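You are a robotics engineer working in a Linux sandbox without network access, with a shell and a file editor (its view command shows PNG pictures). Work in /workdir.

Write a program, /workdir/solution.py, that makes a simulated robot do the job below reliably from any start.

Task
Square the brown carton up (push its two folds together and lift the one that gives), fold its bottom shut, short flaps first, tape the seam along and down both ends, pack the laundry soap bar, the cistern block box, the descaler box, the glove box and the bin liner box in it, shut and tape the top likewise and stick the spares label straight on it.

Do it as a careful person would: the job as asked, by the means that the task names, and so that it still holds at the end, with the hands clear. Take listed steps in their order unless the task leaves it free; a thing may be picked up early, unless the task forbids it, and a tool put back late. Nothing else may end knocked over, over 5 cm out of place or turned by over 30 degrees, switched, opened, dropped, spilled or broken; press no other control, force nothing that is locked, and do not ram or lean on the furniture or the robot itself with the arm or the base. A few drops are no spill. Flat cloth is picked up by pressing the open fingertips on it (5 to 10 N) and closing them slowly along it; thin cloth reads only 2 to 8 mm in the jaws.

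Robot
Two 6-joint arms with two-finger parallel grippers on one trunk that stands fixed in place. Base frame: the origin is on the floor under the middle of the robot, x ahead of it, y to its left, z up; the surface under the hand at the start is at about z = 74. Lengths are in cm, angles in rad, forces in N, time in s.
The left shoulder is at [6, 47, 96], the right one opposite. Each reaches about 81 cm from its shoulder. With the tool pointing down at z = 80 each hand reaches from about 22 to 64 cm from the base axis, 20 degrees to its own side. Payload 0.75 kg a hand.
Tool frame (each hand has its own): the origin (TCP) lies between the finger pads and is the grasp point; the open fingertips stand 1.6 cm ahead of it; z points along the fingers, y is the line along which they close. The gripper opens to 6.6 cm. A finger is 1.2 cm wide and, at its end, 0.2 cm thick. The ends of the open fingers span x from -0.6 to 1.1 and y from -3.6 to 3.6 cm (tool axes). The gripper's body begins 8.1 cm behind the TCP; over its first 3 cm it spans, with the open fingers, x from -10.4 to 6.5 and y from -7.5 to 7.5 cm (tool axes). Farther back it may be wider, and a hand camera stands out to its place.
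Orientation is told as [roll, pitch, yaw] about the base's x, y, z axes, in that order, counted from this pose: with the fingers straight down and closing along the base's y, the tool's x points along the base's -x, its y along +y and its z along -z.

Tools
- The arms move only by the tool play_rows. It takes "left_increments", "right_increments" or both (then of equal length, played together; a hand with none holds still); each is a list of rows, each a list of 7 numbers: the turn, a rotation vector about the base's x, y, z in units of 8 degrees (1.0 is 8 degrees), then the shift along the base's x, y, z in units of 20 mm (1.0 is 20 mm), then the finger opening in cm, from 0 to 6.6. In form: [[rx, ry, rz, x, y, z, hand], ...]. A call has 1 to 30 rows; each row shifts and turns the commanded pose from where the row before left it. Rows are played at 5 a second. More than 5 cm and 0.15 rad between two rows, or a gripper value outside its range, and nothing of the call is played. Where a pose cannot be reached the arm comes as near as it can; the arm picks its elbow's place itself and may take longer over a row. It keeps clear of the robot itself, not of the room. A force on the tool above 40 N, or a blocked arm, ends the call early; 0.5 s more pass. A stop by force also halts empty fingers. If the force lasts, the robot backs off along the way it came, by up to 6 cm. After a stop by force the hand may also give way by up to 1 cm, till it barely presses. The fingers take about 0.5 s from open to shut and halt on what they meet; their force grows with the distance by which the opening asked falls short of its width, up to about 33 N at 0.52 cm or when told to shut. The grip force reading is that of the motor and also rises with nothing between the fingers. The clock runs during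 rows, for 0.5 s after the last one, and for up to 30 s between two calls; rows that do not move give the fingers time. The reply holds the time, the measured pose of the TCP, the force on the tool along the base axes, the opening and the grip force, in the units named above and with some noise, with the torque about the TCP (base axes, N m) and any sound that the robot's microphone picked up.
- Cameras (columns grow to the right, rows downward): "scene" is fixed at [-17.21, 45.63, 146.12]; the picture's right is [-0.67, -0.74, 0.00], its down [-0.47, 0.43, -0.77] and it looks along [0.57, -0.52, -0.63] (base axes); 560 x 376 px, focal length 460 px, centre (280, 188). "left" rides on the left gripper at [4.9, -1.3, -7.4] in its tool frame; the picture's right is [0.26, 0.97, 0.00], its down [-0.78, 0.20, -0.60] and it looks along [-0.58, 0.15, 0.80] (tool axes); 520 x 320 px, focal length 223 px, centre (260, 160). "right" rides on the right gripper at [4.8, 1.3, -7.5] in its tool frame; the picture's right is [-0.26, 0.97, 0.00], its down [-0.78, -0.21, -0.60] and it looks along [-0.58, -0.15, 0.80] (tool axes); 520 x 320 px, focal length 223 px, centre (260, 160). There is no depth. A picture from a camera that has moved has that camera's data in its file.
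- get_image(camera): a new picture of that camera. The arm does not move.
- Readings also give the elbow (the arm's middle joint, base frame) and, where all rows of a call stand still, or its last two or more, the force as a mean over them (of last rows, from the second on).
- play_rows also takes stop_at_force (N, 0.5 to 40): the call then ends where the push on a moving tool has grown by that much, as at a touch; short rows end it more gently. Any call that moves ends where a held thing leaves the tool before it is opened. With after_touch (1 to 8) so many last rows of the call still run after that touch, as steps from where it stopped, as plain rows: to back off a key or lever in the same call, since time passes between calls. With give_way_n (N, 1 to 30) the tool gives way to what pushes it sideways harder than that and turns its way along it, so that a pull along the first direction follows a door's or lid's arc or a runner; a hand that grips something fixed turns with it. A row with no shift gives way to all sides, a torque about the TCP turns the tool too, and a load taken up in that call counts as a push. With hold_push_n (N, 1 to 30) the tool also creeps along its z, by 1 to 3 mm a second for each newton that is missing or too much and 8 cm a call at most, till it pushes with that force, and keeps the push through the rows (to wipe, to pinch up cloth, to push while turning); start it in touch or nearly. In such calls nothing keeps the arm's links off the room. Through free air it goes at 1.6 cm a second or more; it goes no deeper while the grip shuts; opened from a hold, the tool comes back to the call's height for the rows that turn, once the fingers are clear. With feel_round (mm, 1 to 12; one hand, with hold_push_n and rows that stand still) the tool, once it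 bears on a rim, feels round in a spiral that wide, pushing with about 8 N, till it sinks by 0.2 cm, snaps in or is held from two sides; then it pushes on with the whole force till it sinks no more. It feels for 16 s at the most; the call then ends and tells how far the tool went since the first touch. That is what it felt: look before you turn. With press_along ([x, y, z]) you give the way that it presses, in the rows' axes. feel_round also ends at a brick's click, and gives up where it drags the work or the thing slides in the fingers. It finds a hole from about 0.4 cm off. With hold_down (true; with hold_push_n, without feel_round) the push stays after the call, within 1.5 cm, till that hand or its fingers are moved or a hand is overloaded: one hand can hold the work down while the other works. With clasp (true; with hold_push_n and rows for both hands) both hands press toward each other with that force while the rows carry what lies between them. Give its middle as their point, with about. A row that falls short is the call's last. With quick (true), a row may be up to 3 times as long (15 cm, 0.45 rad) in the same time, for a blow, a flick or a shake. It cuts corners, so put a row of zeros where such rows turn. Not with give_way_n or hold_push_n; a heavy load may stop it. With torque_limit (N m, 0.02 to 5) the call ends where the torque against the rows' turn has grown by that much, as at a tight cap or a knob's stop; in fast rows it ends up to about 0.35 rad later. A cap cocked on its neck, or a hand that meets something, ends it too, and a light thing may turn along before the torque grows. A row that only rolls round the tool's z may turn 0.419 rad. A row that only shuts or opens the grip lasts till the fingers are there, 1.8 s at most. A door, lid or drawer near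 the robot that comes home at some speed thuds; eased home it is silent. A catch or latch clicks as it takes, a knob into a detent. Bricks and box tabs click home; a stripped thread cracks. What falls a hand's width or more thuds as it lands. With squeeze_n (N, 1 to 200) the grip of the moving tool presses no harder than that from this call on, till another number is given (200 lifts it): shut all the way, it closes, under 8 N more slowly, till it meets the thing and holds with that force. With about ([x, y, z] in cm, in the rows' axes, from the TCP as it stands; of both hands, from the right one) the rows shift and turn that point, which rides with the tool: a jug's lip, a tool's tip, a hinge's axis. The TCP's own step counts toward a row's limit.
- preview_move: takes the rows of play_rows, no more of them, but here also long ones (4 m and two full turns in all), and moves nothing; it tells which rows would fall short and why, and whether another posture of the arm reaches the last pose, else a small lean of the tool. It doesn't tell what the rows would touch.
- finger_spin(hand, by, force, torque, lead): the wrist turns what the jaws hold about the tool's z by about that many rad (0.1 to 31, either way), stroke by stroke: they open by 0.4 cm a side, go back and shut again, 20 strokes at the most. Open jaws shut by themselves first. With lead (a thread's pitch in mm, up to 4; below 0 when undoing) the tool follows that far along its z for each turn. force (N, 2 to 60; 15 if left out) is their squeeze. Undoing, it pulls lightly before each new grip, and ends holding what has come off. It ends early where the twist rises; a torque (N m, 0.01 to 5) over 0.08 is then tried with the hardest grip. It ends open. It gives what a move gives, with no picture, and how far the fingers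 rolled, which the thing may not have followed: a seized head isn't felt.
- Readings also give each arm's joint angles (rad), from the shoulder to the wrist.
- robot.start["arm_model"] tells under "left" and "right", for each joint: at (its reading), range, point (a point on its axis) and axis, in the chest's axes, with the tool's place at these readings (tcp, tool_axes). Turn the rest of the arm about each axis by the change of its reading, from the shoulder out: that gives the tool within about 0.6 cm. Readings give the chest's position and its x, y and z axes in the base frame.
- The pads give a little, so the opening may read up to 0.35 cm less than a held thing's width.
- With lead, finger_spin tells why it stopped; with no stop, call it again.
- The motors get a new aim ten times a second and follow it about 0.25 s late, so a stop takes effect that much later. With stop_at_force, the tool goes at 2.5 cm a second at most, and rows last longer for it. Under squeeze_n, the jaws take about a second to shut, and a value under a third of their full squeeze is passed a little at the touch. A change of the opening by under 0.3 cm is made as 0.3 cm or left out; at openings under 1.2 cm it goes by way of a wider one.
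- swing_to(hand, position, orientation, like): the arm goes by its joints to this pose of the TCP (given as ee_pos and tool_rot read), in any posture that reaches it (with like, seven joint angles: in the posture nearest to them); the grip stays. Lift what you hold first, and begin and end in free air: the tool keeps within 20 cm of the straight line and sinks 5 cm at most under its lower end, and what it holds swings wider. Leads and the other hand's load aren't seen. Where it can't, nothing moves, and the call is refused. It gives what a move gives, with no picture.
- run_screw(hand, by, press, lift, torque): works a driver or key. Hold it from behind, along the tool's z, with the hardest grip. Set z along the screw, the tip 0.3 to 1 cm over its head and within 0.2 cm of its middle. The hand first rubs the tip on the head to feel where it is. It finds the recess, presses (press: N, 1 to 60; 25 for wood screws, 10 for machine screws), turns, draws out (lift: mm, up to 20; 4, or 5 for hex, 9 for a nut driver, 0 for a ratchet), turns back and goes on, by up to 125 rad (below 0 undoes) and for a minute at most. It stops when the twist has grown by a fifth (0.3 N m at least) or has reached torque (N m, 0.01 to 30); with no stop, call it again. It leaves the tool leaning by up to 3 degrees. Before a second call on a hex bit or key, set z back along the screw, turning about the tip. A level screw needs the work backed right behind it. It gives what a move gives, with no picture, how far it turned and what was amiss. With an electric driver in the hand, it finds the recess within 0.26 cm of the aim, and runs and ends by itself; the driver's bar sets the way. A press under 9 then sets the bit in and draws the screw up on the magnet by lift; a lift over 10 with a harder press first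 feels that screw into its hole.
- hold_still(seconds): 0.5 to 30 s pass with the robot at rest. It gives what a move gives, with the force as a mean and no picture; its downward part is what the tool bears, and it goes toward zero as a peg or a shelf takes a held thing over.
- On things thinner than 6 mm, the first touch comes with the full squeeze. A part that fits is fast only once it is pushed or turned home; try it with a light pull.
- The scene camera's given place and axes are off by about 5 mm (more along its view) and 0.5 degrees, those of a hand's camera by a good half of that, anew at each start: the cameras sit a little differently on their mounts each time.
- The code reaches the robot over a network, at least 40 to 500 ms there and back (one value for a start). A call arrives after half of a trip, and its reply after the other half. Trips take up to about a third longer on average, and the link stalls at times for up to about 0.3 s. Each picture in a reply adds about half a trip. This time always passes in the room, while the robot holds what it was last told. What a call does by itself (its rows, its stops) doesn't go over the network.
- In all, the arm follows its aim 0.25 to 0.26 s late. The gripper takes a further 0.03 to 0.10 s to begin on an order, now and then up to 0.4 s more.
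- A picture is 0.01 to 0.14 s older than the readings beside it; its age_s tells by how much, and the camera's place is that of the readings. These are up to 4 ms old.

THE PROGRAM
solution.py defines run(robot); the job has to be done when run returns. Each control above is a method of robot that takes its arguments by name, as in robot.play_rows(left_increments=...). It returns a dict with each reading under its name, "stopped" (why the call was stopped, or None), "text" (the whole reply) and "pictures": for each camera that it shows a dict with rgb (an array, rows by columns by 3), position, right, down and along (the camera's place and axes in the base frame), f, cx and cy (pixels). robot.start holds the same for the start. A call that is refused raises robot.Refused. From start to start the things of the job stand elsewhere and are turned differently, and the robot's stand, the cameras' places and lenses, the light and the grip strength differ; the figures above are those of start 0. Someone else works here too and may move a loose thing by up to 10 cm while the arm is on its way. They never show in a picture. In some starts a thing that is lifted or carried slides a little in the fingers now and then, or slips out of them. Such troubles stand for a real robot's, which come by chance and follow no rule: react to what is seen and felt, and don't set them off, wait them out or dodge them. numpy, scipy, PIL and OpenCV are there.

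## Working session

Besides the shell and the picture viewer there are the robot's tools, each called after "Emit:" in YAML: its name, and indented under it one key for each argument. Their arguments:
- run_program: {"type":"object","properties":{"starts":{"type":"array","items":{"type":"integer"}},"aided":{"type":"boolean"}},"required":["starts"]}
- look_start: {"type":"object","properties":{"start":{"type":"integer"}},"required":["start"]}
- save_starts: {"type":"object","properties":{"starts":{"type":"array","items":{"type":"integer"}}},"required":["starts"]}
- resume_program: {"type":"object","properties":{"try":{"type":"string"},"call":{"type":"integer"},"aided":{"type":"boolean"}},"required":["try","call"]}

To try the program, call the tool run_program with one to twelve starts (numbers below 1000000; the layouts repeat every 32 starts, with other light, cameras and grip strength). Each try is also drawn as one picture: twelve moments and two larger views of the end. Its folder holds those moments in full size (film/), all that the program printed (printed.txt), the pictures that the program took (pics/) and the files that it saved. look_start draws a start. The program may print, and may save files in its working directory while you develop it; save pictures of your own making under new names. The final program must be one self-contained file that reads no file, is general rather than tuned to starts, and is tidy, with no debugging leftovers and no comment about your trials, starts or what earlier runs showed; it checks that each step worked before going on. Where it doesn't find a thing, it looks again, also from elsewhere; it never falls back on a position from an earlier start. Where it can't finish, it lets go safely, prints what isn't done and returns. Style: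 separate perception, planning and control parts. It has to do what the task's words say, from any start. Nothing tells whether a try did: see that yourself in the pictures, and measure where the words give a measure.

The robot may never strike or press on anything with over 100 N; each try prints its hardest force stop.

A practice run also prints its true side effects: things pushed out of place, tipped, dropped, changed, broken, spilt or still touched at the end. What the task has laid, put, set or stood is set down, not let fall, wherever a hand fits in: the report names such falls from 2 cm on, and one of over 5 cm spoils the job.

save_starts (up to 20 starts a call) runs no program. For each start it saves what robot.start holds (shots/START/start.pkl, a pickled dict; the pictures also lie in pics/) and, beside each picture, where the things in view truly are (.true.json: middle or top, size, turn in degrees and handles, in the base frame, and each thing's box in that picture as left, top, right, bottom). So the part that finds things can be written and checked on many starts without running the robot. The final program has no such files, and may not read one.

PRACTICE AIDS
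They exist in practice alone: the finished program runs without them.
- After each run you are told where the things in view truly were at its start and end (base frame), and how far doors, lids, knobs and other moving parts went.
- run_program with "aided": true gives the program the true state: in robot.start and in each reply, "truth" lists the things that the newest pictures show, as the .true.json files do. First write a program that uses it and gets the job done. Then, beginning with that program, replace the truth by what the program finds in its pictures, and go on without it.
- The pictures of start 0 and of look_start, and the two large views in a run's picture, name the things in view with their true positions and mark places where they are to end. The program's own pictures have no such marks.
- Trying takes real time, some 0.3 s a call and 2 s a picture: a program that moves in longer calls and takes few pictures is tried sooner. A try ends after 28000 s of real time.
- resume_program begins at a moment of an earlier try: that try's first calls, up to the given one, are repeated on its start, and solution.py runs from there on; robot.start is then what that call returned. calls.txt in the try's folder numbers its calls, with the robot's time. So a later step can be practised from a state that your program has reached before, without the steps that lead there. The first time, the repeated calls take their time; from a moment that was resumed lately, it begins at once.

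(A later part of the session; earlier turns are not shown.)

Emit:
run_program:
  starts: [32,34,35,36,37,40,41,43,45,46]
  aided: true

```text
start 32: the program ran to its end; ended at 1721 s after 589 calls; force stops 0; side effects: sp carton front top is still touched; sp gun is still touched; picture: runs/127_start32/film.png
truly, at the start (base frame, cm): brown carton middle [37.3, -2.0, 74.2], turned -77.0 degrees; laundry soap bar middle [43.0, 17.2, 75.7], turned 16.0 degrees; brown carton inside top [32.7, -3.0, 82.8], turned -77.0 degrees; cistern block box middle [50.9, 35.1, 75.5], turned -167.0 degrees; descaler box middle [34.7, 29.3, 75.8], turned 161.0 degrees; glove box middle [46.1, -34.0, 75.9], turned 0.0 degrees; bin liner box middle [59.2, -32.0, 76.0], turned 16.0 degrees; spares label middle [57.9, 20.6, 81.5], turned -105.0 degrees; brown carton back bottom flap middle [31.7, -20.7, 75.2], turned to 0.0 degrees (shut 90.0, open 0.0); brown carton back wall middle [41.1, -18.5, 75.2], turned to 178.0 degrees (shut 90.0, open 0.0); brown carton front bottom flap middle [27.9, -4.1, 74.2], turned to 0.0 degrees (shut 90.0, open 0.0); brown carton left bottom flap middle [27.5, -0.6, 74.9], turned to 0.0 degrees (shut 90.0, open 0.0); brown carton left wall middle [36.5, 1.5, 74.9], turned to 2.0 degrees (shut 90.0, open 0.0); brown carton right bottom flap middle [32.8, -24.0, 74.5], turned to -0.0 degrees (shut 90.0, open 0.0); brown carton back top flap middle [50.5, -16.4, 75.2], turned to 0.0 degrees (shut 90.0, open 0.0); brown carton front top flap middle [46.7, 0.2, 74.2], turned to 0.0 degrees (shut 90.0, open 0.0)
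truly, at the end (base frame, cm): brown carton middle [40.7, 2.1, 79.5], turned -3.0 degrees; spares label middle [57.9, 20.6, 81.5], turned -105.0 degrees; brown carton left top flap middle [32.7, -6.0, 84.4], turned to 90.0 degrees (shut 90.0, open 0.0); red tape gun middle [59.0, -7.1, 102.8], turned 14.0 degrees; brown carton front top flap middle [40.5, -2.2, 84.8], turned to 90.3 degrees (shut 90.0, open 0.0); brown carton left wall middle [28.3, -5.9, 79.5], turned to 88.5 degrees (shut 90.0, open 0.0); brown carton back top flap middle [40.5, -10.9, 84.8], turned to 90.2 degrees (shut 90.0, open 0.0); brown carton right top flap middle [48.4, -7.0, 84.4], turned to 90.0 degrees (shut 90.0, open 0.0); brown carton back wall middle [40.3, -15.2, 79.5], turned to 91.5 degrees (shut 90.0, open 0.0); carton leaflet middle [80.0, -11.4, 87.3], turned -82.0 degrees; label feeder middle [60.4, 20.0, 77.7], turned -105.0 degrees
truly, parts that move: brown carton back bottom flap turns from 90 (shut) to 0 (open) degrees: 0 at the start, -2.1 to 90.3 on the way, 90.1 at the end; brown carton back wall turns from 90 (shut) to 0 (open) degrees: 178 at the start, 45 to 178 on the way, 91.5 at the end; brown carton front bottom flap turns from 90 (shut) to 0 (open) degrees: 0 at the start, -1.1 to 90.3 on the way, 90.2 at the end; brown carton left bottom flap turns from 90 (shut) to 0 (open) degrees: 0 at the start, 0 to 138.2 on the way, 89.8 at the end; brown carton left wall turns from 90 (shut) to 0 (open) degrees: 2 at the start, 2 to 135 on the way, 88.5 at the end; brown carton right bottom flap turns from 90 (shut) to 0 (open) degrees: -0 at the start, -0.5 to 135.6 on the way, 89.8 at the end; brown carton back top flap turns from 90 (shut) to 0 (open) degrees: 0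 at the start, -1.2 to 90.3 on the way, 90.2 at the end; brown carton front top flap turns from 90 (shut) to 0 (open) degrees: 0 at the start, -0.6 to 90.3 on the way, 90.3 at the end

start 34: the program ran to its end; ended at 161 s after 58 calls; force stops 0; side effects: none; picture: runs/127_start34/film.png
truly, at the start (base frame, cm): brown carton middle [43.5, -2.5, 74.2], turned -90.0 degrees; laundry soap bar middle [42.8, 18.4, 75.7], turned -98.0 degrees; brown carton inside top [38.8, -2.5, 82.8], turned -90.0 degrees; cistern block box middle [33.8, 40.9, 75.5], turned -90.0 degrees; descaler box middle [32.4, 23.9, 75.8], turned 7.0 degrees; glove box middle [35.0, -37.8, 75.9], turned 1.0 degrees; bin liner box middle [57.2, -37.2, 76.0], turned 26.0 degrees; spares label middle [52.0, 23.0, 81.5], turned -90.0 degrees; brown carton left bottom flap middle [34.3, 1.0, 74.9], turned to 0.0 degrees (shut 90.0, open 0.0); brown carton left wall middle [43.5, 1.0, 74.9], turned to 2.0 degrees (shut 90.0, open 0.0); brown carton front bottom flap middle [33.9, -2.5, 74.2], turned to 0.0 degrees (shut 90.0, open 0.0); label feeder middle [54.6, 23.0, 77.7], turned -90.0 degrees; brown carton left top flap middle [52.7, 1.0, 74.9], turned to 0.0 degrees (shut 90.0, open 0.0); brown carton back bottom flap middle [33.9, -19.5, 75.2], turned to 0.0 degrees (shut 90.0, open 0.0); brown carton front top flap middle [53.1, -2.5, 74.2], turned to 0.0 degrees (shut 90.0, open 0.0); brown carton right bottom flap middle [34.3, -23.0, 74.5], turned to -0.0 degrees (shut 90.0, open 0.0)
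truly, at the end (base frame, cm): brown carton middle [43.5, -2.5, 74.2], turned -90.0 degrees; laundry soap bar middle [42.8, 18.4, 75.7], turned -98.0 degrees; brown carton inside top [38.8, -2.5, 82.8], turned -90.0 degrees; cistern block box middle [33.8, 40.9, 75.5], turned -90.0 degrees; descaler box middle [32.4, 23.9, 75.8], turned 7.0 degrees; glove box middle [35.0, -37.8, 75.9], turned 1.0 degrees; bin liner box middle [57.2, -37.2, 76.0], turned 26.0 degrees; spares label middle [52.0, 23.0, 81.5], turned -90.0 degrees; brown carton back wall middle [43.5, -19.5, 75.2], turned to 178.0 degrees (shut 90.0, open 0.0); brown carton back bottom flap middle [33.9, -19.5, 75.2], turned to 0.0 degrees (shut 90.0, open 0.0); brown carton front bottom flap middle [33.9, -2.5, 74.2], turned to 0.0 degrees (shut 90.0, open 0.0); brown carton left wall middle [43.5, 1.0, 74.9], turned to 2.0 degrees (shut 90.0, open 0.0); brown carton left bottom flap middle [34.3, 1.0, 74.9], turned to 0.0 degrees (shut 90.0, open 0.0); brown carton right wall middle [43.5, -23.0, 74.5], turned to 2.0 degrees (shut 90.0, open 0.0); brown carton right bottom flap middle [34.3, -23.0, 74.5], turned to -0.0 degrees (shut 90.0, open 0.0); brown carton back top flap middle [53.1, -19.5, 75.2], turned to 0.0 degrees (shut 90.0, open 0.0)
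truly, parts that move: brown carton left bottom flap turns from 90 (shut) to 0 (open) degrees: 0 at the start, 0 to 0 on the way, 0 at the end; brown carton left wall turns from 90 (shut) to 0 (open) degrees: 2 at the start, 2 to 2 on the way, 2 at the end; brown carton front bottom flap turns from 90 (shut) to 0 (open) degrees: 0 at the start, 0 to 0 on the way, 0 at the end; brown carton left top flap turns from 90 (shut) to 0 (open) degrees: 0 at the start, 0 to 0 on the way, 0 at the end; brown carton back bottom flap turns from 90 (shut) to 0 (open) degrees: 0 at the start, 0 to 0 on the way, 0 at the end; brown carton front top flap turns from 90 (shut) to 0 (open) degrees: 0 at the start, 0 to 0 on the way, 0 at the end; brown carton right bottom flap turns from 90 (shut) to 0 (open) degrees: -0 at the start, -0 to -0 on the way, -0 at the end; brown carton right wall turns from 90 (shut) to 0 (open) degrees: 2 at the start, 2 to 2 on the way, 2 at the end

start 35: the program ran to its end; ended at 857 s after 294 calls; force stops 0; side effects: sp carton front bottom is still touched; sp gun is still touched; picture: runs/127_start35/film.png
truly, at the start (base frame, cm): laundry soap bar middle [38.6, 15.0, 75.7], turned -14.0 degrees; brown carton inside top [40.8, -3.3, 82.8], turned -87.0 degrees; cistern block box middle [38.2, 25.9, 75.5], turned -20.0 degrees; descaler box middle [39.4, 38.0, 75.8], turned 43.0 degrees; glove box middle [35.6, -36.7, 75.9], turned -23.0 degrees; bin liner box middle [59.1, -39.0, 76.0], turned -164.0 degrees; spares label middle [49.8, 27.4, 81.5], turned -84.0 degrees; brown carton back bottom flap middle [36.7, -20.5, 75.2], turned to 0.0 degrees (shut 90.0, open 0.0); brown carton front bottom flap middle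 [35.9, -3.6, 74.2], turned to 0.0 degrees (shut 90.0, open 0.0); brown carton right bottom flap middle [37.3, -24.0, 74.5], turned to -0.0 degrees (shut 90.0, open 0.0); brown carton left bottom flap middle [36.1, 0.0, 74.9], turned to 0.0 degrees (shut 90.0, open 0.0); brown carton back wall middle [46.3, -20.1, 75.2], turned to 178.0 degrees (shut 90.0, open 0.0); brown carton right wall middle [46.5, -23.6, 74.5], turned to 2.0 degrees (shut 90.0, open 0.0); brown carton left wall middle [45.3, 0.4, 74.9], turned to 2.0 degrees (shut 90.0, open 0.0); brown carton back top flap middle [56.0, -19.6, 75.2], turned to 0.0 degrees (shut 90.0, open 0.0); brown carton right top flap middle [55.7, -23.1, 74.5], turned to -0.0 degrees (shut 90.0, open 0.0)
truly, at the end (base frame, cm): brown carton middle [35.5, 1.6, 87.9], turned 175.0 degrees; laundry soap bar middle [26.3, 16.1, 75.7], turned -118.0 degrees; cistern block box middle [38.2, 25.9, 75.5], turned -20.0 degrees; descaler box middle [39.4, 38.0, 75.8], turned 43.0 degrees; glove box middle [35.1, -39.7, 75.9], turned 14.0 degrees; bin liner box middle [59.1, -39.0, 76.0], turned -164.0 degrees; spares label middle [49.8, 27.4, 81.5], turned -84.0 degrees; brown carton right bottom flap middle [26.7, -6.3, 92.8], turned to 90.0 degrees (shut 90.0, open 0.0); brown carton right wall middle [22.4, -5.9, 87.9], turned to 89.1 degrees (shut 90.0, open 0.0); brown carton front bottom flap middle [35.1, -2.7, 93.2], turned to 90.3 degrees (shut 90.0, open 0.0); red tape gun middle [52.2, -5.4, 111.4], turned 1.0 degrees; brown carton back bottom flap middle [34.0, -11.3, 93.2], turned to 90.0 degrees (shut 90.0, open 0.0); brown carton left bottom flap middle [42.4, -7.7, 92.8], turned to 90.0 degrees (shut 90.0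, open 0.0); brown carton front top flap middle [35.5, 1.5, 78.3], turned to 2.1 degrees (shut 90.0, open 0.0); brown carton back wall middle [33.6, -15.6, 87.9], turned to 90.9 degrees (shut 90.0, open 0.0); brown carton left wall middle [46.7, -8.1, 87.9], turned to 89.1 degrees (shut 90.0, open 0.0)
truly, parts that move: brown carton back bottom flap turns from 90 (shut) to 0 (open) degrees: 0 at the start, -3.7 to 90.3 on the way, 90 at the end; brown carton front bottom flap turns from 90 (shut) to 0 (open) degrees: 0 at the start, -1.3 to 90.3 on the way, 90.3 at the end; brown carton right bottom flap turns from 90 (shut) to 0 (open) degrees: -0 at the start, -0.4 to 134.2 on the way, 90 at the end; brown carton left bottom flap turns from 90 (shut) to 0 (open) degrees: 0 at the start, 0 to 133.9 on the way, 90 at the end; brown carton back wall turns from 90 (shut) to 0 (open) degrees: 178 at the start, 45 to 178 on the way, 90.9 at the end; brown carton right wall turns from 90 (shut) to 0 (open) degrees: 2 at the start, 2 to 135 on the way, 89.1 at the end; brown carton left wall turns from 90 (shut) to 0 (open) degrees: 2 at the start, 2 to 135 on the way, 89.1 at the end; brown carton back top flap turns from 90 (shut) to 0 (open) degrees: 0 at the start, -8.9 to 2.8 on the way, 2.7 at the end

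start 36: the program ran to its end; ended at 2402 s after 955 calls; force stops 2, the hardest at 40 N; side effects: none; picture: runs/127_start36/film.png
truly, at the start (base frame, cm): laundry soap bar middle [28.4, 20.2, 75.7], turned -20.0 degrees; brown carton inside top [37.7, -2.8, 82.8], turned -107.0 degrees; cistern block box middle [41.0, 40.5, 75.5], turned 108.0 degrees; descaler box middle [29.3, 35.7, 75.8], turned -134.0 degrees; glove box middle [29.7, -37.7, 75.9], turned -2.0 degrees; bin liner box middle [46.1, -38.2, 76.0], turned -12.0 degrees; spares label middle [43.8, 20.7, 81.5], turned -93.0 degrees; brown carton back wall middle [37.1, -20.4, 75.2], turned to 178.0 degrees (shut 90.0, open 0.0); brown carton back bottom flap middle [27.9, -17.5, 75.2], turned to 0.0 degrees (shut 90.0, open 0.0); brown carton back top flap middle [46.3, -23.3, 75.2], turned to 0.0 degrees (shut 90.0, open 0.0); brown carton left wall middle [43.2, -0.9, 74.9], turned to 2.0 degrees (shut 90.0, open 0.0); brown carton front bottom flap middle [33.0, -1.3, 74.2], turned to 0.0 degrees (shut 90.0, open 0.0); brown carton front top flap middle [51.4, -7.1, 74.2], turned to 0.0 degrees (shut 90.0, open 0.0); brown carton left bottom flap middle [34.4, 1.9, 74.9], turned to 0.0 degrees (shut 90.0, open 0.0); brown carton left top flap middle [52.0, -3.6, 74.9], turned to 0.0 degrees (shut 90.0, open 0.0); label feeder middle [46.4, 20.6, 77.7], turned -93.0 degrees
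truly, at the end (base frame, cm): brown carton middle [41.3, 2.8, 79.5], turned -5.0 degrees; spares label middle [40.4, -2.9, 85.0], turned -95.0 degrees; red tape gun middle [49.3, -52.0, 76.9], turned -11.0 degrees; label feeder middle [46.4, 20.6, 77.7], turned -93.0 degrees; brown carton back wall middle [40.1, -14.5, 79.5], turned to 91.5 degrees (shut 90.0, open 0.0); brown carton back top flap middle [40.5, -10.2, 84.8], turned to 90.2 degrees (shut 90.0, open 0.0)
truly, parts that move: brown carton back wall turns from 90 (shut) to 0 (open) degrees: 178 at the start, 45 to 178 on the way, 91.5 at the end; brown carton back bottom flap turns from 90 (shut) to 0 (open) degrees: 0 at the start, -2.4 to 90.3 on the way, 90.1 at the end; brown carton back top flap turns from 90 (shut) to 0 (open) degrees: 0 at the start, -1.7 to 90.3 on the way, 90.2 at the end; brown carton left wall turns from 90 (shut) to 0 (open) degrees: 2 at the start, 2 to 135 on the way, 88.5 at the end; brown carton front bottom flap turns from 90 (shut) to 0 (open) degrees: 0 at the start, -0.1 to 90.3 on the way, 90.1 at the end; brown carton front top flap turns from 90 (shut) to 0 (open) degrees: 0 at the start, -0.7 to 90.3 on the way, 90.3 at the end; brown carton left bottom flap turns from 90 (shut) to 0 (open) degrees: 0 at the start, 0 to 135.9 on the way, 89.7 at the end; brown carton left top flap turns from 90 (shut) to 0 (open) degrees: 0 at the start, -0.6 to 128.1 on the way, 90 at the end

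start 37: the program ran to its end; ended at 1988 s after 777 calls; force stops 0; side effects: none; picture: runs/127_start37/film.png
truly, at the start (base frame, cm): brown carton middle [39.0, 8.6, 74.2], turned -94.0 degrees; laundry soap bar middle [37.9, 29.2, 75.7], turned -54.0 degrees; brown carton inside top [34.3, 8.9, 82.8], turned -94.0 degrees; cistern block box middle [34.4, 43.8, 75.5], turned 100.0 degrees; descaler box middle [51.8, 50.2, 75.8], turned -159.0 degrees; glove box middle [36.4, -30.1, 75.9], turned -22.0 degrees; bin liner box middle [50.3, -24.6, 76.0], turned 33.0 degrees; spares label middle [54.0, 34.2, 81.5], turned -86.0 degrees; label feeder middle [56.6, 34.4, 77.7], turned -86.0 degrees; brown carton back bottom flap middle [28.3, -7.8, 75.2], turned to 0.0 degrees (shut 90.0, open 0.0); brown carton back wall middle [37.9, -8.4, 75.2], turned to 178.0 degrees (shut 90.0, open 0.0); brown carton front bottom flap middle [29.4, 9.2, 74.2], turned to 0.0 degrees (shut 90.0, open 0.0); brown carton left wall middle [39.2, 12.1, 74.9], turned to 2.0 degrees (shut 90.0, open 0.0); brown carton left bottom flap middle [30.0, 12.7, 74.9], turned to 0.0 degrees (shut 90.0, open 0.0); brown carton back top flap middle [47.5, -9.0, 75.2], turned to 0.0 degrees (shut 90.0, open 0.0); brown carton left top flap middle [48.5, 11.5, 74.9], turned to 0.0 degrees (shut 90.0, open 0.0)
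truly, at the end (base frame, cm): brown carton middle [41.2, 1.8, 79.5], turned -1.0 degrees; spares label middle [40.4, -4.1, 85.0], turned -89.0 degrees; red tape gun middle [48.9, -44.2, 76.9], turned -2.0 degrees; label feeder middle [56.6, 34.4, 77.7], turned -86.0 degrees; brown carton back wall middle [41.4, -15.6, 79.5], turned to 92.0 degrees (shut 90.0, open 0.0); brown carton back top flap middle [41.5, -11.3, 84.8], turned to 90.2 degrees (shut 90.0, open 0.0); brown carton left top flap middle [33.5, -6.6, 84.4], turned to 90.0 degrees (shut 90.0, open 0.0)
truly, parts that move: brown carton back bottom flap turns from 90 (shut) to 0 (open) degrees: 0 at the start, -2.8 to 90.3 on the way, 90.1 at the end; brown carton back wall turns from 90 (shut) to 0 (open) degrees: 178 at the start, 45 to 178 on the way, 92 at the end; brown carton front bottom flap turns from 90 (shut) to 0 (open) degrees: 0 at the start, -0.1 to 90.3 on the way, 90 at the end; brown carton left wall turns from 90 (shut) to 0 (open) degrees: 2 at the start, 2 to 135 on the way, 88 at the end; brown carton left bottom flap turns from 90 (shut) to 0 (open) degrees: 0 at the start, 0 to 136.2 on the way, 89.7 at the end; brown carton back top flap turns from 90 (shut) to 0 (open) degrees: 0 at the start, -1.2 to 90.3 on the way, 90.2 at the end; brown carton left top flap turns from 90 (shut) to 0 (open) degrees: 0 at the start, -1.2 to 122.1 on the way, 90 at the end; brown carton front top flap turns from 90 (shut) to 0 (open) degrees: 0 at the start, -1.4 to 90.3 on the way, 90.3 at the end

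start 40: the program ran to its end; ended at 1938 s after 733 calls; force stops 0; side effects: none; picture: runs/127_start40/film.png
truly, at the start (base frame, cm): brown carton middle [30.9, -8.4, 74.2], turned -87.0 degrees; laundry soap bar middle [28.2, 11.0, 75.7], turned -3.0 degrees; brown carton inside top [26.2, -8.6, 82.8], turned -87.0 degrees; cistern block box middle [30.3, 23.2, 75.5], turned -144.0 degrees; descaler box middle [50.2, 34.2, 75.8], turned -35.0 degrees; glove box middle [35.3, -41.9, 75.9], turned 177.0 degrees; bin liner box middle [55.0, -29.4, 76.0], turned 117.0 degrees; spares label middle [52.1, 20.3, 81.5], turned -92.0 degrees; brown carton back top flap middle [41.4, -24.9, 75.2], turned to 0.0 degrees (shut 90.0, open 0.0); brown carton back wall middle [31.8, -25.4, 75.2], turned to 178.0 degrees (shut 90.0, open 0.0); carton leaflet middle [74.7, -22.0, 87.3], turned -88.0 degrees; brown carton back bottom flap middle [22.2, -25.8, 75.2], turned to 0.0 degrees (shut 90.0, open 0.0); brown carton front top flap middle [40.6, -7.9, 74.2], turned to 0.0 degrees (shut 90.0, open 0.0); brown carton left wall middle [30.8, -4.9, 74.9], turned to 2.0 degrees (shut 90.0, open 0.0); brown carton left top flap middle [40.0, -4.4, 74.9], turned to 0.0 degrees (shut 90.0, open 0.0); label feeder middle [54.7, 20.2, 77.7], turned -92.0 degrees
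truly, at the end (base frame, cm): brown carton middle [40.1, 2.0, 79.5], turned -2.0 degrees; spares label middle [39.6, -4.0, 85.0], turned -91.0 degrees; red tape gun middle [43.9, -59.1, 76.9], turned 4.0 degrees; brown carton back wall middle [40.0, -15.4, 79.5], turned to 91.4 degrees (shut 90.0, open 0.0); brown carton back top flap middle [40.1, -11.1, 84.8], turned to 90.2 degrees (shut 90.0, open 0.0); brown carton left top flap middle [32.2, -6.4, 84.4], turned to 90.0 degrees (shut 90.0, open 0.0); label feeder middle [54.7, 20.2, 77.7], turned -92.0 degrees
truly, parts that move: brown carton back top flap turns from 90 (shut) to 0 (open) degrees: 0 at the start, -1.1 to 90.3 on the way, 90.2 at the end; brown carton back wall turns from 90 (shut) to 0 (open) degrees: 178 at the start, 45 to 178 on the way, 91.4 at the end; brown carton back bottom flap turns from 90 (shut) to 0 (open) degrees: 0 at the start, -2.4 to 90.3 on the way, 90.1 at the end; brown carton front top flap turns from 90 (shut) to 0 (open) degrees: 0 at the start, -1.1 to 90.3 on the way, 90.3 at the end; brown carton left wall turns from 90 (shut) to 0 (open) degrees: 2 at the start, 2 to 135 on the way, 88.6 at the end; brown carton left top flap turns from 90 (shut) to 0 (open) degrees: 0 at the start, -1.3 to 127.2 on the way, 90 at the end; brown carton left bottom flap turns from 90 (shut) to 0 (open) degrees: 0 at the start, 0 to 132.7 on the way, 89.8 at the end; brown carton front bottom flap turns from 90 (shut) to 0 (open) degrees: 0 at the start, 0 to 90.3 on the way, 90 at the end

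start 41: the program ran to its end; ended at 1519 s after 619 calls; force stops 0; side effects: none; picture: runs/127_start41/film.png
truly, at the start (base frame, cm): laundry soap bar middle [26.5, 32.8, 75.7], turned 66.0 degrees; brown carton inside top [27.8, -6.9, 82.8], turned -70.0 degrees; cistern block box middle [51.0, 28.9, 75.5], turned 170.0 degrees; descaler box middle [37.9, 15.3, 75.8], turned 51.0 degrees; glove box middle [38.7, -39.5, 75.9], turned -1.0 degrees; bin liner box middle [55.1, -40.8, 76.0], turned -14.0 degrees; spares label middle [50.0, 12.9, 81.5], turned -88.0 degrees; brown carton left top flap middle [39.8, 1.1, 74.9], turned to 0.0 degrees (shut 90.0, open 0.0); brown carton left wall middle [31.1, -2.0, 74.9], turned to 2.0 degrees (shut 90.0, open 0.0); label feeder middle [52.6, 13.1, 77.7], turned -88.0 degrees; brown carton back wall middle [38.0, -21.3, 75.2], turned to 178.0 degrees (shut 90.0, open 0.0); brown carton front top flap middle [41.3, -2.1, 74.2], turned to 0.0 degrees (shut 90.0, open 0.0); brown carton back bottom flap middle [28.9, -24.6, 75.2], turned to 0.0 degrees (shut 90.0, open 0.0); brown carton right wall middle [39.2, -24.6, 74.5], turned to 2.0 degrees (shut 90.0, open 0.0); brown carton right bottom flap middle [30.5, -27.7, 74.5], turned to -0.0 degrees (shut 90.0, open 0.0); brown carton back top flap middle [47.1, -18.1, 75.2], turned to 0.0 degrees (shut 90.0, open 0.0)
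truly, at the end (base frame, cm): brown carton middle [41.1, 0.8, 79.5], turned -4.0 degrees; descaler box middle [47.6, -7.7, 76.5], turned 176.0 degrees; bin liner box middle [37.9, -5.4, 80.5], turned -3.0 degrees; spares label middle [50.0, 12.9, 81.5], turned -88.0 degrees; brown carton left top flap middle [32.9, -7.2, 84.8], turned to 85.4 degrees (shut 90.0, open 0.0); brown carton left wall middle [28.6, -7.1, 79.5], turned to 87.7 degrees (shut 90.0, open 0.0); brown carton front top flap middle [41.1, 0.7, 89.1], turned to 0.5 degrees (shut 90.0, open 0.0); brown carton back top flap middle [40.5, -16.6, 89.1], turned to -0.7 degrees (shut 90.0, open 0.0); brown carton back wall middle [40.5, -16.6, 79.5], turned to 92.3 degrees (shut 90.0, open 0.0); brown carton right top flap middle [52.9, -8.8, 88.7], turned to -0.0 degrees (shut 90.0, open 0.0); brown carton right bottom flap middle [48.6, -8.6, 74.5], turned to 89.7 degrees (shut 90.0, open 0.0); brown carton right wall middle [52.9, -8.8, 79.5], turned to 87.7 degrees (shut 90.0, open 0.0); label feeder middle [52.6, 13.1, 77.7], turned -88.0 degrees
truly, parts that move: brown carton left top flap turns from 90 (shut) to 0 (open) degrees: 0 at the start, -1.6 to 102.5 on the way, 85.4 at the end; brown carton left wall turns from 90 (shut) to 0 (open) degrees: 2 at the start, 2 to 135 on the way, 87.7 at the end; brown carton back wall turns from 90 (shut) to 0 (open) degrees: 178 at the start, 45 to 178 on the way, 92.3 at the end; brown carton front top flap turns from 90 (shut) to 0 (open) degrees: 0 at the start, -0.3 to 2.3 on the way, 0.5 at the end; brown carton back bottom flap turns from 90 (shut) to 0 (open) degrees: 0 at the start, -2.5 to 90.3 on the way, 90 at the end; brown carton right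 wall turns from 90 (shut) to 0 (open) degrees: 2 at the start, 2 to 135 on the way, 87.7 at the end; brown carton right bottom flap turns from 90 (shut) to 0 (open) degrees: -0 at the start, -0.8 to 135 on the way, 89.7 at the end; brown carton back top flap turns from 90 (shut) to 0 (open) degrees: 0 at the start, -1.1 to 3.2 on the way, -0.7 at the end

start 43: the program ran to its end; ended at 1943 s after 703 calls; force stops 0; side effects: none; picture: runs/127_start43/film.png
truly, at the start (base frame, cm): laundry soap bar middle [38.3, 36.6, 75.7], turned -145.0 degrees; brown carton inside top [28.8, -2.5, 82.8], turned -90.0 degrees; cistern block box middle [28.0, 20.3, 75.5], turned 158.0 degrees; descaler box middle [23.7, 40.1, 75.8], turned 36.0 degrees; glove box middle [25.0, -37.8, 75.9], turned 1.0 degrees; bin liner box middle [40.8, -34.4, 76.0], turned -179.0 degrees; spares label middle [42.0, 23.0, 81.5], turned -90.0 degrees; label feeder middle [44.6, 23.0, 77.7], turned -90.0 degrees; brown carton back bottom flap middle [23.9, -19.5, 75.2], turned to 0.0 degrees (shut 90.0, open 0.0); brown carton front bottom flap middle [23.9, -2.5, 74.2], turned to 0.0 degrees (shut 90.0, open 0.0); brown carton left wall middle [33.5, 1.0, 74.9], turned to 2.0 degrees (shut 90.0, open 0.0); brown carton back wall middle [33.5, -19.5, 75.2], turned to 178.0 degrees (shut 90.0, open 0.0); brown carton left bottom flap middle [24.3, 1.0, 74.9], turned to 0.0 degrees (shut 90.0, open 0.0); brown carton left top flap middle [42.7, 1.0, 74.9], turned to 0.0 degrees (shut 90.0, open 0.0); brown carton back top flap middle [43.1, -19.5, 75.2], turned to 0.0 degrees (shut 90.0, open 0.0); brown carton front top flap middle [43.1, -2.5, 74.2], turned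 to 0.0 degrees (shut 90.0, open 0.0)
truly, at the end (base frame, cm): brown carton middle [40.7, 2.4, 79.5], turned -3.0 degrees; spares label middle [40.2, -3.6, 85.0], turned -92.0 degrees; red tape gun middle [36.7, -50.9, 76.9], turned 19.0 degrees; label feeder middle [44.6, 23.0, 77.7], turned -90.0 degrees; brown carton back wall middle [40.4, -15.0, 79.5], turned to 92.2 degrees (shut 90.0, open 0.0); brown carton back top flap middle [40.7, -10.7, 84.8], turned to 90.2 degrees (shut 90.0, open 0.0); brown carton left top flap middle [32.7, -5.7, 84.4], turned to 90.0 degrees (shut 90.0, open 0.0)
truly, parts that move: brown carton back bottom flap turns from 90 (shut) to 0 (open) degrees: 0 at the start, -0.3 to 90.3 on the way, 90.1 at the end; brown carton front bottom flap turns from 90 (shut) to 0 (open) degrees: 0 at the start, -0.2 to 90.3 on the way, 90 at the end; brown carton left wall turns from 90 (shut) to 0 (open) degrees: 2 at the start, 2 to 135 on the way, 87.8 at the end; brown carton back wall turns from 90 (shut) to 0 (open) degrees: 178 at the start, 45 to 178 on the way, 92.2 at the end; brown carton left bottom flap turns from 90 (shut) to 0 (open) degrees: 0 at the start, 0 to 137 on the way, 89.8 at the end; brown carton left top flap turns from 90 (shut) to 0 (open) degrees: 0 at the start, -0.6 to 127.9 on the way, 90 at the end; brown carton back top flap turns from 90 (shut) to 0 (open) degrees: 0 at the start, -1.2 to 90.3 on the way, 90.2 at the end; brown carton front top flap turns from 90 (shut) to 0 (open) degrees: 0 at the start, -1.4 to 90.3 on the way, 90.3 at the end

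start 45: the program ran to its end; ended at 808 s after 268 calls; force stops 0; side effects: none; picture: runs/127_start45/film.png
truly, at the start (base frame, cm): brown carton middle [43.7, -0.1, 74.2], turned -95.0 degrees; laundry soap bar middle [50.8, 20.6, 75.7], turned -175.0 degrees; brown carton inside top [39.0, 0.3, 82.8], turned -95.0 degrees; cistern block box middle [53.3, 31.7, 75.5], turned 3.0 degrees; descaler box middle [41.0, 39.2, 75.8], turned 173.0 degrees; glove box middle [43.3, -32.2, 75.9], turned -3.0 degrees; bin liner box middle [58.6, -32.6, 76.0], turned 1.0 degrees; spares label middle [65.0, 26.9, 81.5], turned -97.0 degrees; brown carton back bottom flap middle [32.8, -16.2, 75.2], turned to 0.0 degrees (shut 90.0, open 0.0); brown carton right bottom flap middle [32.9, -19.8, 74.5], turned to -0.0 degrees (shut 90.0, open 0.0); brown carton back wall middle [42.4, -17.0, 75.2], turned to 178.0 degrees (shut 90.0, open 0.0); brown carton front bottom flap middle [34.1, 0.7, 74.2], turned to 0.0 degrees (shut 90.0, open 0.0); brown carton left bottom flap middle [34.8, 4.2, 74.9], turned to 0.0 degrees (shut 90.0, open 0.0); brown carton left wall middle [44.0, 3.4, 74.9], turned to 2.0 degrees (shut 90.0, open 0.0); brown carton back top flap middle [52.0, -17.8, 75.2], turned to 0.0 degrees (shut 90.0, open 0.0); brown carton right top flap middle [51.3, -21.2, 74.5], turned to -0.0 degrees (shut 90.0, open 0.0)
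truly, at the end (base frame, cm): brown carton middle [30.6, 33.1, 88.4], turned 6.0 degrees; laundry soap bar middle [50.8, 20.6, 75.7], turned -175.0 degrees; brown carton inside top [28.7, 41.7, 92.9], turned 6.0 degrees; cistern block box middle [53.3, 31.7, 75.5], turned 3.0 degrees; descaler box middle [41.0, 39.2, 75.8], turned 173.0 degrees; glove box middle [33.9, -38.2, 75.9], turned -44.0 degrees; bin liner box middle [33.8, -50.2, 76.0], turned -6.0 degrees; spares label middle [65.0, 26.9, 81.5], turned -97.0 degrees; brown carton front bottom flap middle [29.0, 37.4, 93.5], turned to 90.2 degrees (shut 90.0, open 0.0); brown carton right bottom flap middle [36.6, 42.7, 94.7], turned to 90.0 degrees (shut 90.0, open 0.0); brown carton back bottom flap middle [28.7, 46.1, 93.5], turned to 90.2 degrees (shut 90.0, open 0.0); brown carton front top flap middle [32.6, 33.2, 79.0], turned to 1.1 degrees (shut 90.0, open 0.0); brown carton left wall middle [18.1, 40.5, 85.8], turned to 88.1 degrees (shut 90.0, open 0.0); brown carton right top flap middle [43.7, 43.1, 81.8], turned to 0.1 degrees (shut 90.0, open 0.0); brown carton left top flap middle [20.1, 40.5, 76.8], turned to 0.9 degrees (shut 90.0, open 0.0)
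truly, parts that move: brown carton back bottom flap turns from 90 (shut) to 0 (open) degrees: 0 at the start, -1.5 to 90.3 on the way, 90.2 at the end; brown carton right bottom flap turns from 90 (shut) to 0 (open) degrees: -0 at the start, -0.2 to 122.9 on the way, 90 at the end; brown carton back wall turns from 90 (shut) to 0 (open) degrees: 178 at the start, 45 to 178 on the way, 91.9 at the end; brown carton front bottom flap turns from 90 (shut) to 0 (open) degrees: 0 at the start, -0.7 to 90.3 on the way, 90.2 at the end; brown carton left bottom flap turns from 90 (shut) to 0 (open) degrees: 0 at the start, 0 to 137.1 on the way, 90 at the end; brown carton left wall turns from 90 (shut) to 0 (open) degrees: 2 at the start, 2 to 135 on the way, 88.1 at the end; brown carton back top flap turns from 90 (shut) to 0 (open) degrees: 0 at the start, -1.2 to 2.2 on the way, 0.9 at the end; brown carton right top flap turns from 90 (shut) to 0 (open) degrees: -0 at the start, -0 to 0.1 on the way, 0.1 at the end

start 46: the program ran to its end; ended at 1083 s after 380 calls; force stops 0; side effects: none; picture: runs/127_start46/film.png
truly, at the start (base frame, cm): brown carton middle [45.1, -4.2, 74.2], turned -84.0 degrees; laundry soap bar middle [40.0, 16.4, 75.7], turned -21.0 degrees; brown carton inside top [40.4, -4.7, 82.8], turned -84.0 degrees; cistern block box middle [49.1, 40.6, 75.5], turned -62.0 degrees; descaler box middle [36.6, 42.1, 75.8], turned -1.0 degrees; glove box middle [41.3, -36.7, 75.9], turned 7.0 degrees; bin liner box middle [60.5, -37.4, 76.0], turned -8.0 degrees; spares label middle [51.8, 19.6, 81.5], turned -91.0 degrees; brown carton back bottom flap middle [37.1, -22.1, 75.2], turned to 0.0 degrees (shut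 90.0, open 0.0); brown carton front bottom flap middle [35.5, -5.1, 74.2], turned to 0.0 degrees (shut 90.0, open 0.0); brown carton left bottom flap middle [35.5, -1.6, 74.9], turned to 0.0 degrees (shut 90.0, open 0.0); label feeder middle [54.4, 19.5, 77.7], turned -91.0 degrees; brown carton back wall middle [46.7, -21.1, 75.2], turned to 178.0 degrees (shut 90.0, open 0.0); brown carton left wall middle [44.7, -0.7, 74.9], turned to 2.0 degrees (shut 90.0, open 0.0); brown carton back top flap middle [56.3, -20.2, 75.2], turned to 0.0 degrees (shut 90.0, open 0.0); brown carton front top flap middle [54.7, -3.3, 74.2], turned to 0.0 degrees (shut 90.0, open 0.0)
truly, at the end (base frame, cm): brown carton middle [41.5, 3.9, 79.5], turned 6.0 degrees; laundry soap bar middle [39.9, 22.0, 75.7], turned -6.0 degrees; cistern block box middle [49.1, 40.6, 75.5], turned -62.0 degrees; descaler box middle [36.6, 42.1, 75.8], turned -1.0 degrees; glove box middle [37.9, -41.9, 75.9], turned 9.0 degrees; bin liner box middle [60.5, -37.4, 76.0], turned -8.0 degrees; spares label middle [51.8, 19.6, 81.5], turned -91.0 degrees; brown carton front top flap middle [41.6, 3.2, 89.1], turned to 8.8 degrees (shut 90.0, open 0.0); brown carton back top flap middle [43.8, -12.9, 89.1], turned to 6.5 degrees (shut 90.0, open 0.0); brown carton left top flap middle [30.5, -6.1, 88.7], turned to -0.0 degrees (shut 90.0, open 0.0); brown carton back wall middle [43.8, -13.3, 79.5], turned to 91.6 degrees (shut 90.0, open 0.0); brown carton left wall middle [30.5, -6.1, 79.5], turned to 88.4 degrees (shut 90.0, open 0.0); brown carton right top flap middle [54.8, -3.4, 88.7], turned to 0.1 degrees (shut 90.0, open 0.0); label feeder middle [54.4, 19.5, 77.7], turned -91.0 degrees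; brown carton front bottom flap middle [42.0, -0.4, 74.2], turned to 90.2 degrees (shut 90.0, open 0.0); brown carton left bottom flap middle [34.8, -5.5, 74.6], turned to 89.9 degrees (shut 90.0, open 0.0)
truly, parts that move: brown carton back bottom flap turns from 90 (shut) to 0 (open) degrees: 0 at the start, -1.5 to 90.3 on the way, 90.1 at the end; brown carton front bottom flap turns from 90 (shut) to 0 (open) degrees: 0 at the start, -0.2 to 90.3 on the way, 90.2 at the end; brown carton left bottom flap turns from 90 (shut) to 0 (open) degrees: 0 at the start, 0 to 131.7 on the way, 89.9 at the end; brown carton back wall turns from 90 (shut) to 0 (open) degrees: 178 at the start, 45 to 178 on the way, 91.6 at the end; brown carton left wall turns from 90 (shut) to 0 (open) degrees: 2 at the start, 2 to 135 on the way, 88.4 at the end; brown carton back top flap turns from 90 (shut) to 0 (open) degrees: 0 at the start, -0.4 to 16.1 on the way, 6.5 at the end; brown carton front top flap turns from 90 (shut) to 0 (open) degrees: 0 at the start, 0 to 20 on the way, 8.8 at the end; brown carton left top flap turns from 90 (shut) to 0 (open) degrees: 0 at the start, 0 to 0 on the way, -0 at the end
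```

```bash
cd /workdir && dev/s 127 | grep -v "flat ca"
```

```text
== 127_start32 589 1721.1
236/S6 h 244 (([1.2, 0. , 0.8]), -11)
515/S16 h 568 (([0.2, 0. , 0.6]), -12)
 h 571 (([0.1, 0. , 0.6]), -13)
 r 587 16 -1 snap [15.9  3.7  4.3] [15.   0.9  3.4]
 h 589 (([ 0.3,  0. , -0.2]), -24)
 EXC Failure('the right arm cannot follow its path') [('shut_and_tape', 2071), ('tape_seam', 2207), ('roll', 2226), ('follow', 1636)]
== 127_start34 58 160.4
 58 park laundry
 EXC Failure('the left arm finds no way to where it has to go') [('square_up', 1980), ('place_flat', 1972), ('make_room', 1928), ('park', 1919), ('pick', 1897), ('approach', 1874), ('travel', 1714)]
== 127_start35 294 857.2
 g 60 laundry e(-0.6 -0.3 -0) -> e(-0.7 -0.3 1)
 g 62 laundry e(-0.7 -0.3 1) -> e(-0.7 -0.3 0)
 g 71 glove b e(-0.7 -0.2 -0) -> e(-0.8 -0.2 0)
 g 80 glove b e(-1.1 -0.3 0) -> e(-0.8 -0.3 0)
 c 118 3 (35.0 -15.6 91) sh-7 [0 0 4 1] e[-3.2 -0.5  0.1] y-90.0 lw84
167/S5 c 200 3 (32.4 -6.3 2) sh18 [90 90  7 75] e[-3.8 -0.5 -0.2] y-179.0 fb90 lb90 rb90 ft3 lw88
 c 213 2 (32.8 -6.4 2) sh16 [90 90 90 72] e[-3.2 -0.3 -0.2] y-179.0 bb90 fb89 lb90 rb90 lw88
 f 220 tape gu (45.9 -54.6 -9) e(-0.8 -0.3 -0)
 g 222 tape gu e(-0.8 -0.3 -0) -> e(-0.8 -0.3 -1)
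 g 224 tape gu e(-0.8 -0.3 -1) -> e(-1.0 -0.2 -0)
 g 231 tape gu e(-0.8 -0.4 -1) -> e(-0.7 -0.3 -0)
 g 233 tape gu e(-0.7 -0.3 -0) -> e(-0.7 -0.3 -1)
 h 271 (([1. , 0. , 0.5]), -15)
 h 276 (([1.8, 0. , 0.8]), -3)
 h 281 (([2.2, 0. , 0.8]), 0)
 h 286 (([2.4, 0. , 0.6]), -2)
 h 291 (([2.8, 0. , 0.8]), 1)
 r 293 13.5 0  [14.  -1.3 -0.1] [13.4  2.1 -0.7]
 r 294 16 0  [16.1 -0.1  4. ] [14.8  3.4  3.4]
 EXC Failure('the tape does not stick') [('shut_and_tape', 2071), ('tape_seam', 2214)]
== 127_start36 955 2402.1
 Trying again: the carton has slipped from between the hands.
 Trying again: the carton does not open.
 Trying again: the carton does not open.
312/S5 h 401 (([0.6, 0. , 0.7]), -10)
418/S6 h 426 (([1., 0., 1.]), -17)
560/S11 g 582 descale e(-0.2 0.5 -1) -> e(-0.0 0.8 -1)
707/S16 h 760 (([0.2, 0. , 0.6]), -11)
 h 763 (([0.2, 0. , 0.6]), -12)
 ! 766 ['stopped in row 7 (right hand): passed its limit at 40 N']
 Trying again: a move ended early (stopped in row 7 (right hand): passed its limit at 40 N).
 ! 768 ['stopped in row 4 (right hand): passed its limit at 40 N']
 Trying again: the right arm is held up on its way.
 h 778 (([0.6, 0. , 0.9]), -15)
 h 844 (([0.2, 0. , 0.5]), -11)
 h 847 (([0.1, 0. , 0.4]), -12)
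864/S17 h 871 (([0.7, 0. , 0.8]), -19)
891/S18 g 903 label e(0.0 0.2 -1) -> e(-0.1 0.0 -3)
941/S20 DONE
== 127_start37 776 1988.2
 ! 75 ['stopped in row 5 (right hand): the held thing left the tool']
 Trying again: a move ended early (stopped in row 5 (right hand): the held thing left the tool).
183/S5 g 239 tape gu e(-0.7 -0.1 -0) -> e(-0.7 -0.1 -1)
 g 241 tape gu e(-0.7 -0.1 -1) -> e(-0.9 -0.1 -0)
377/S10 ! 402 ['heard: thud', 'stopped in row 16 (left hand): the held thing left the tool']
 Trying again: the left arm is held up on its way.
 f 441 cistern (34.0 25.7 -34) e(-0.9 -0.7 180)
 g 443 cistern e(-0.9 -0.7 180) -> e(0.3 -0.9 180)
 g 445 cistern e(0.3 -0.9 180) -> e(1.2 -1.4 178)
490/S12 g 512 glove b e(-0.7 0.0 -0) -> e(-0.9 0.1 -0)
521/S13 g 543 bin lin e(-0.6 0.1 1) -> e(-0.8 0.0 1)
709/S18 g 721 label e(0.2 -0.1 -1) -> e(0.4 -0.1 -3)
762/S20 g 769 tape gu e(-0.7 0.0 0) -> e(-0.8 -0.0 -0)
 g 771 tape gu e(-0.8 -0.0 -0) -> e(-0.8 -0.1 0)
 DONE
== 127_start40 732 1937.5
414/S11 g 434 descale e(8.1 3.1 1) -> None
726/S20 DONE
== 127_start41 619 1518.8
209/S5 g 267 tape gu e(-0.7 -0.0 0) -> e(-0.7 -0.0 0)
306/S6 ! 314 ['stopped in row 4 (right hand): the held thing left the tool']
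 Trying again: a move ended early (stopped in row 4 (right hand): the held thing left the tool).
381/S9 g 403 laundry e(-0.2 0.5 -2) -> e(-0.2 0.6 -4)
544/S14 Trying again: a short flap does not fold.
 Trying again: the carton's flap is not between the fingers.
 Trying again: the carton's flap is not between the fingers.
 c 616 5 (40.4 -7.6 -5) sh3 [ 0  0  1 -1] e[-0.4  0.3 -0. ] y-4.0 B lt85 lw88
 616 fold_short_flap top -1 130
 EXC Setback("the carton's flap is not between the fingers") [('fold_short_flap', 2078), ('pinch', 2021)]
== 127_start43 702 1942.9
329/S10 g 352 cistern e(-3.4 9.0 0) -> None
642/S18 g 654 label e(0.1 -0.2 -0) -> e(0.4 -0.3 -5)
696/S20 DONE
== 127_start45 268 808.2
246/S6 c 268 5 (28.3 40.9 -19) sh-17 [90 90 89 75] e[-1.7 -0.9 -0.6] y6.0 B lw88
268/S7 268 STEP 7
 EXC Failure('the left arm finds no way to where it has to go') [('tip_over', 2050), ('travel', 1714)]
== 127_start46 380 1082.5
240/S6 h 248 (([1.4, 0. , 0.2]), 0)
269/S7 c 285 5 (34.6 -4.6 4) sh-2 [90 90 33 90] e[-6.3 -0.2  1.4] y-84.0 B lw88
 Trying again: the carton has slipped from between the hands.
 c 300 5 (34.5 -4.6 5) sh4 [90 90 35 89] e[-6.4 -0.2  1.4] y-84.0 B lw88
 c 320 5 (37.5 -4.9 6) sh12 [90 90 88 79] e[-1.3 -0.2  8.2] y4.0 B lw88
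 Trying again: the carton has slipped from between the hands.
 c 335 5 (38.6 -4.8 5) sh2 [90 90 90 90] e[-0.2 -0.1  8.2] y4.0 B lw88
 c 350 5 (42.7 -4.8 5) sh2 [90 90 90 90] e[ 0.1 -0.1  8.2] y5.0 B bt6 ft8 lw88
 Trying again: the carton has slipped from between the hands.
 c 365 5 (42.5 -5.1 6) sh-0 [90 90 90 90] e[-0.  -0.4  8.2] y5.0 B bt6 ft8 lw88
 c 380 5 (42.9 -4.8 6) sh1 [90 90 90 90] e[ 0.2 -0.1  8.2] y6.0 B bt6 ft9 lw88
 EXC Setback('the carton has slipped from between the hands') [('tip_over', 2054)]
```

```bash
cd /workdir; ls; wc -l src/*.py; ls dev; cat dev/s; cat dev/all
```

```text
dev
keep
pics
runs
shots
solution.py
src
start0
v
   296 src/a_geometry.py
   199 src/b_perception.py
   295 src/b_things.py
   124 src/c_travel.py
   475 src/d_plan.py
   112 src/d_site.py
   114 src/dev.py
     6 src/devend.py
   325 src/e_control.py
     5 src/exp.py
   479 src/f_job.py
   221 src/lib0.py
    48 src/x0.py
  2699 total
S.py
all
armfit.py
b
batest.py
calfit.py
calfit2.py
camerr.py
clear.py
dry
ed.py
go
l
lay.pkl
lens.py
mklay.py
mont.py
names.py
plantest.py
ptest.py
q.py
r
rect.py
s
slips.py
tm.py
tp.py
v
z
#!/usr/bin/env python3
"""s RUN [n] : notable lines and the tail of each start's log"""
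import sys,glob,re
n=int(sys.argv[2]) if len(sys.argv)>2 else 3
for d in sorted(glob.glob(f'/workdir/runs/{sys.argv[1]}*'),key=lambda d:int(d.split('start')[1])):
    L=open(d+'/log.txt').read().split('\n')[:-1]; print('==',d.split('/')[-1],' '.join(open(d+'/calls.txt').readlines()[-1].split()[:2])); step=''
    for i,l in enumerate(L):
        if 'STEP' in l: step=l.replace(' STEP ','/S')
        big=(m:=re.search(r' e\[(.*?)\]',l)) and max(abs(float(x)) for x in m[1].split())>1.0
        if l.startswith(('  !','Try','EXC','   g','   f','   h','   none')) or 'none' in l or big or (i>=len(L)-n and L[-1]!='DONE') or l=='DONE':
            l=re.sub(r'the force on the tool |; the commanded pose.*?(?=["\')]+[\].)])| \(the readings are from after the stop\)|np.float64|array|\(.g., \d+\), |\(.run., \d+\), |\(.attempt., \d+\), ','',l).replace('bb90 fb90 lb90 rb90','B')
            print(step,l.strip()[:230]); step=''
#!/bin/bash
# all [RUN CALL STEP]: the whole job with retries
cd /workdir; dev/b $1 $2 <<F
def run(robot):
    J=job(robot)
    for k,(n,s) in enumerate(J.steps()):
        if k>=${3:-0} and k<${4:-99}: _spy.save(); print(_spy.n,'STEP',k); J.attempt(s)
    print('DONE')
F
```

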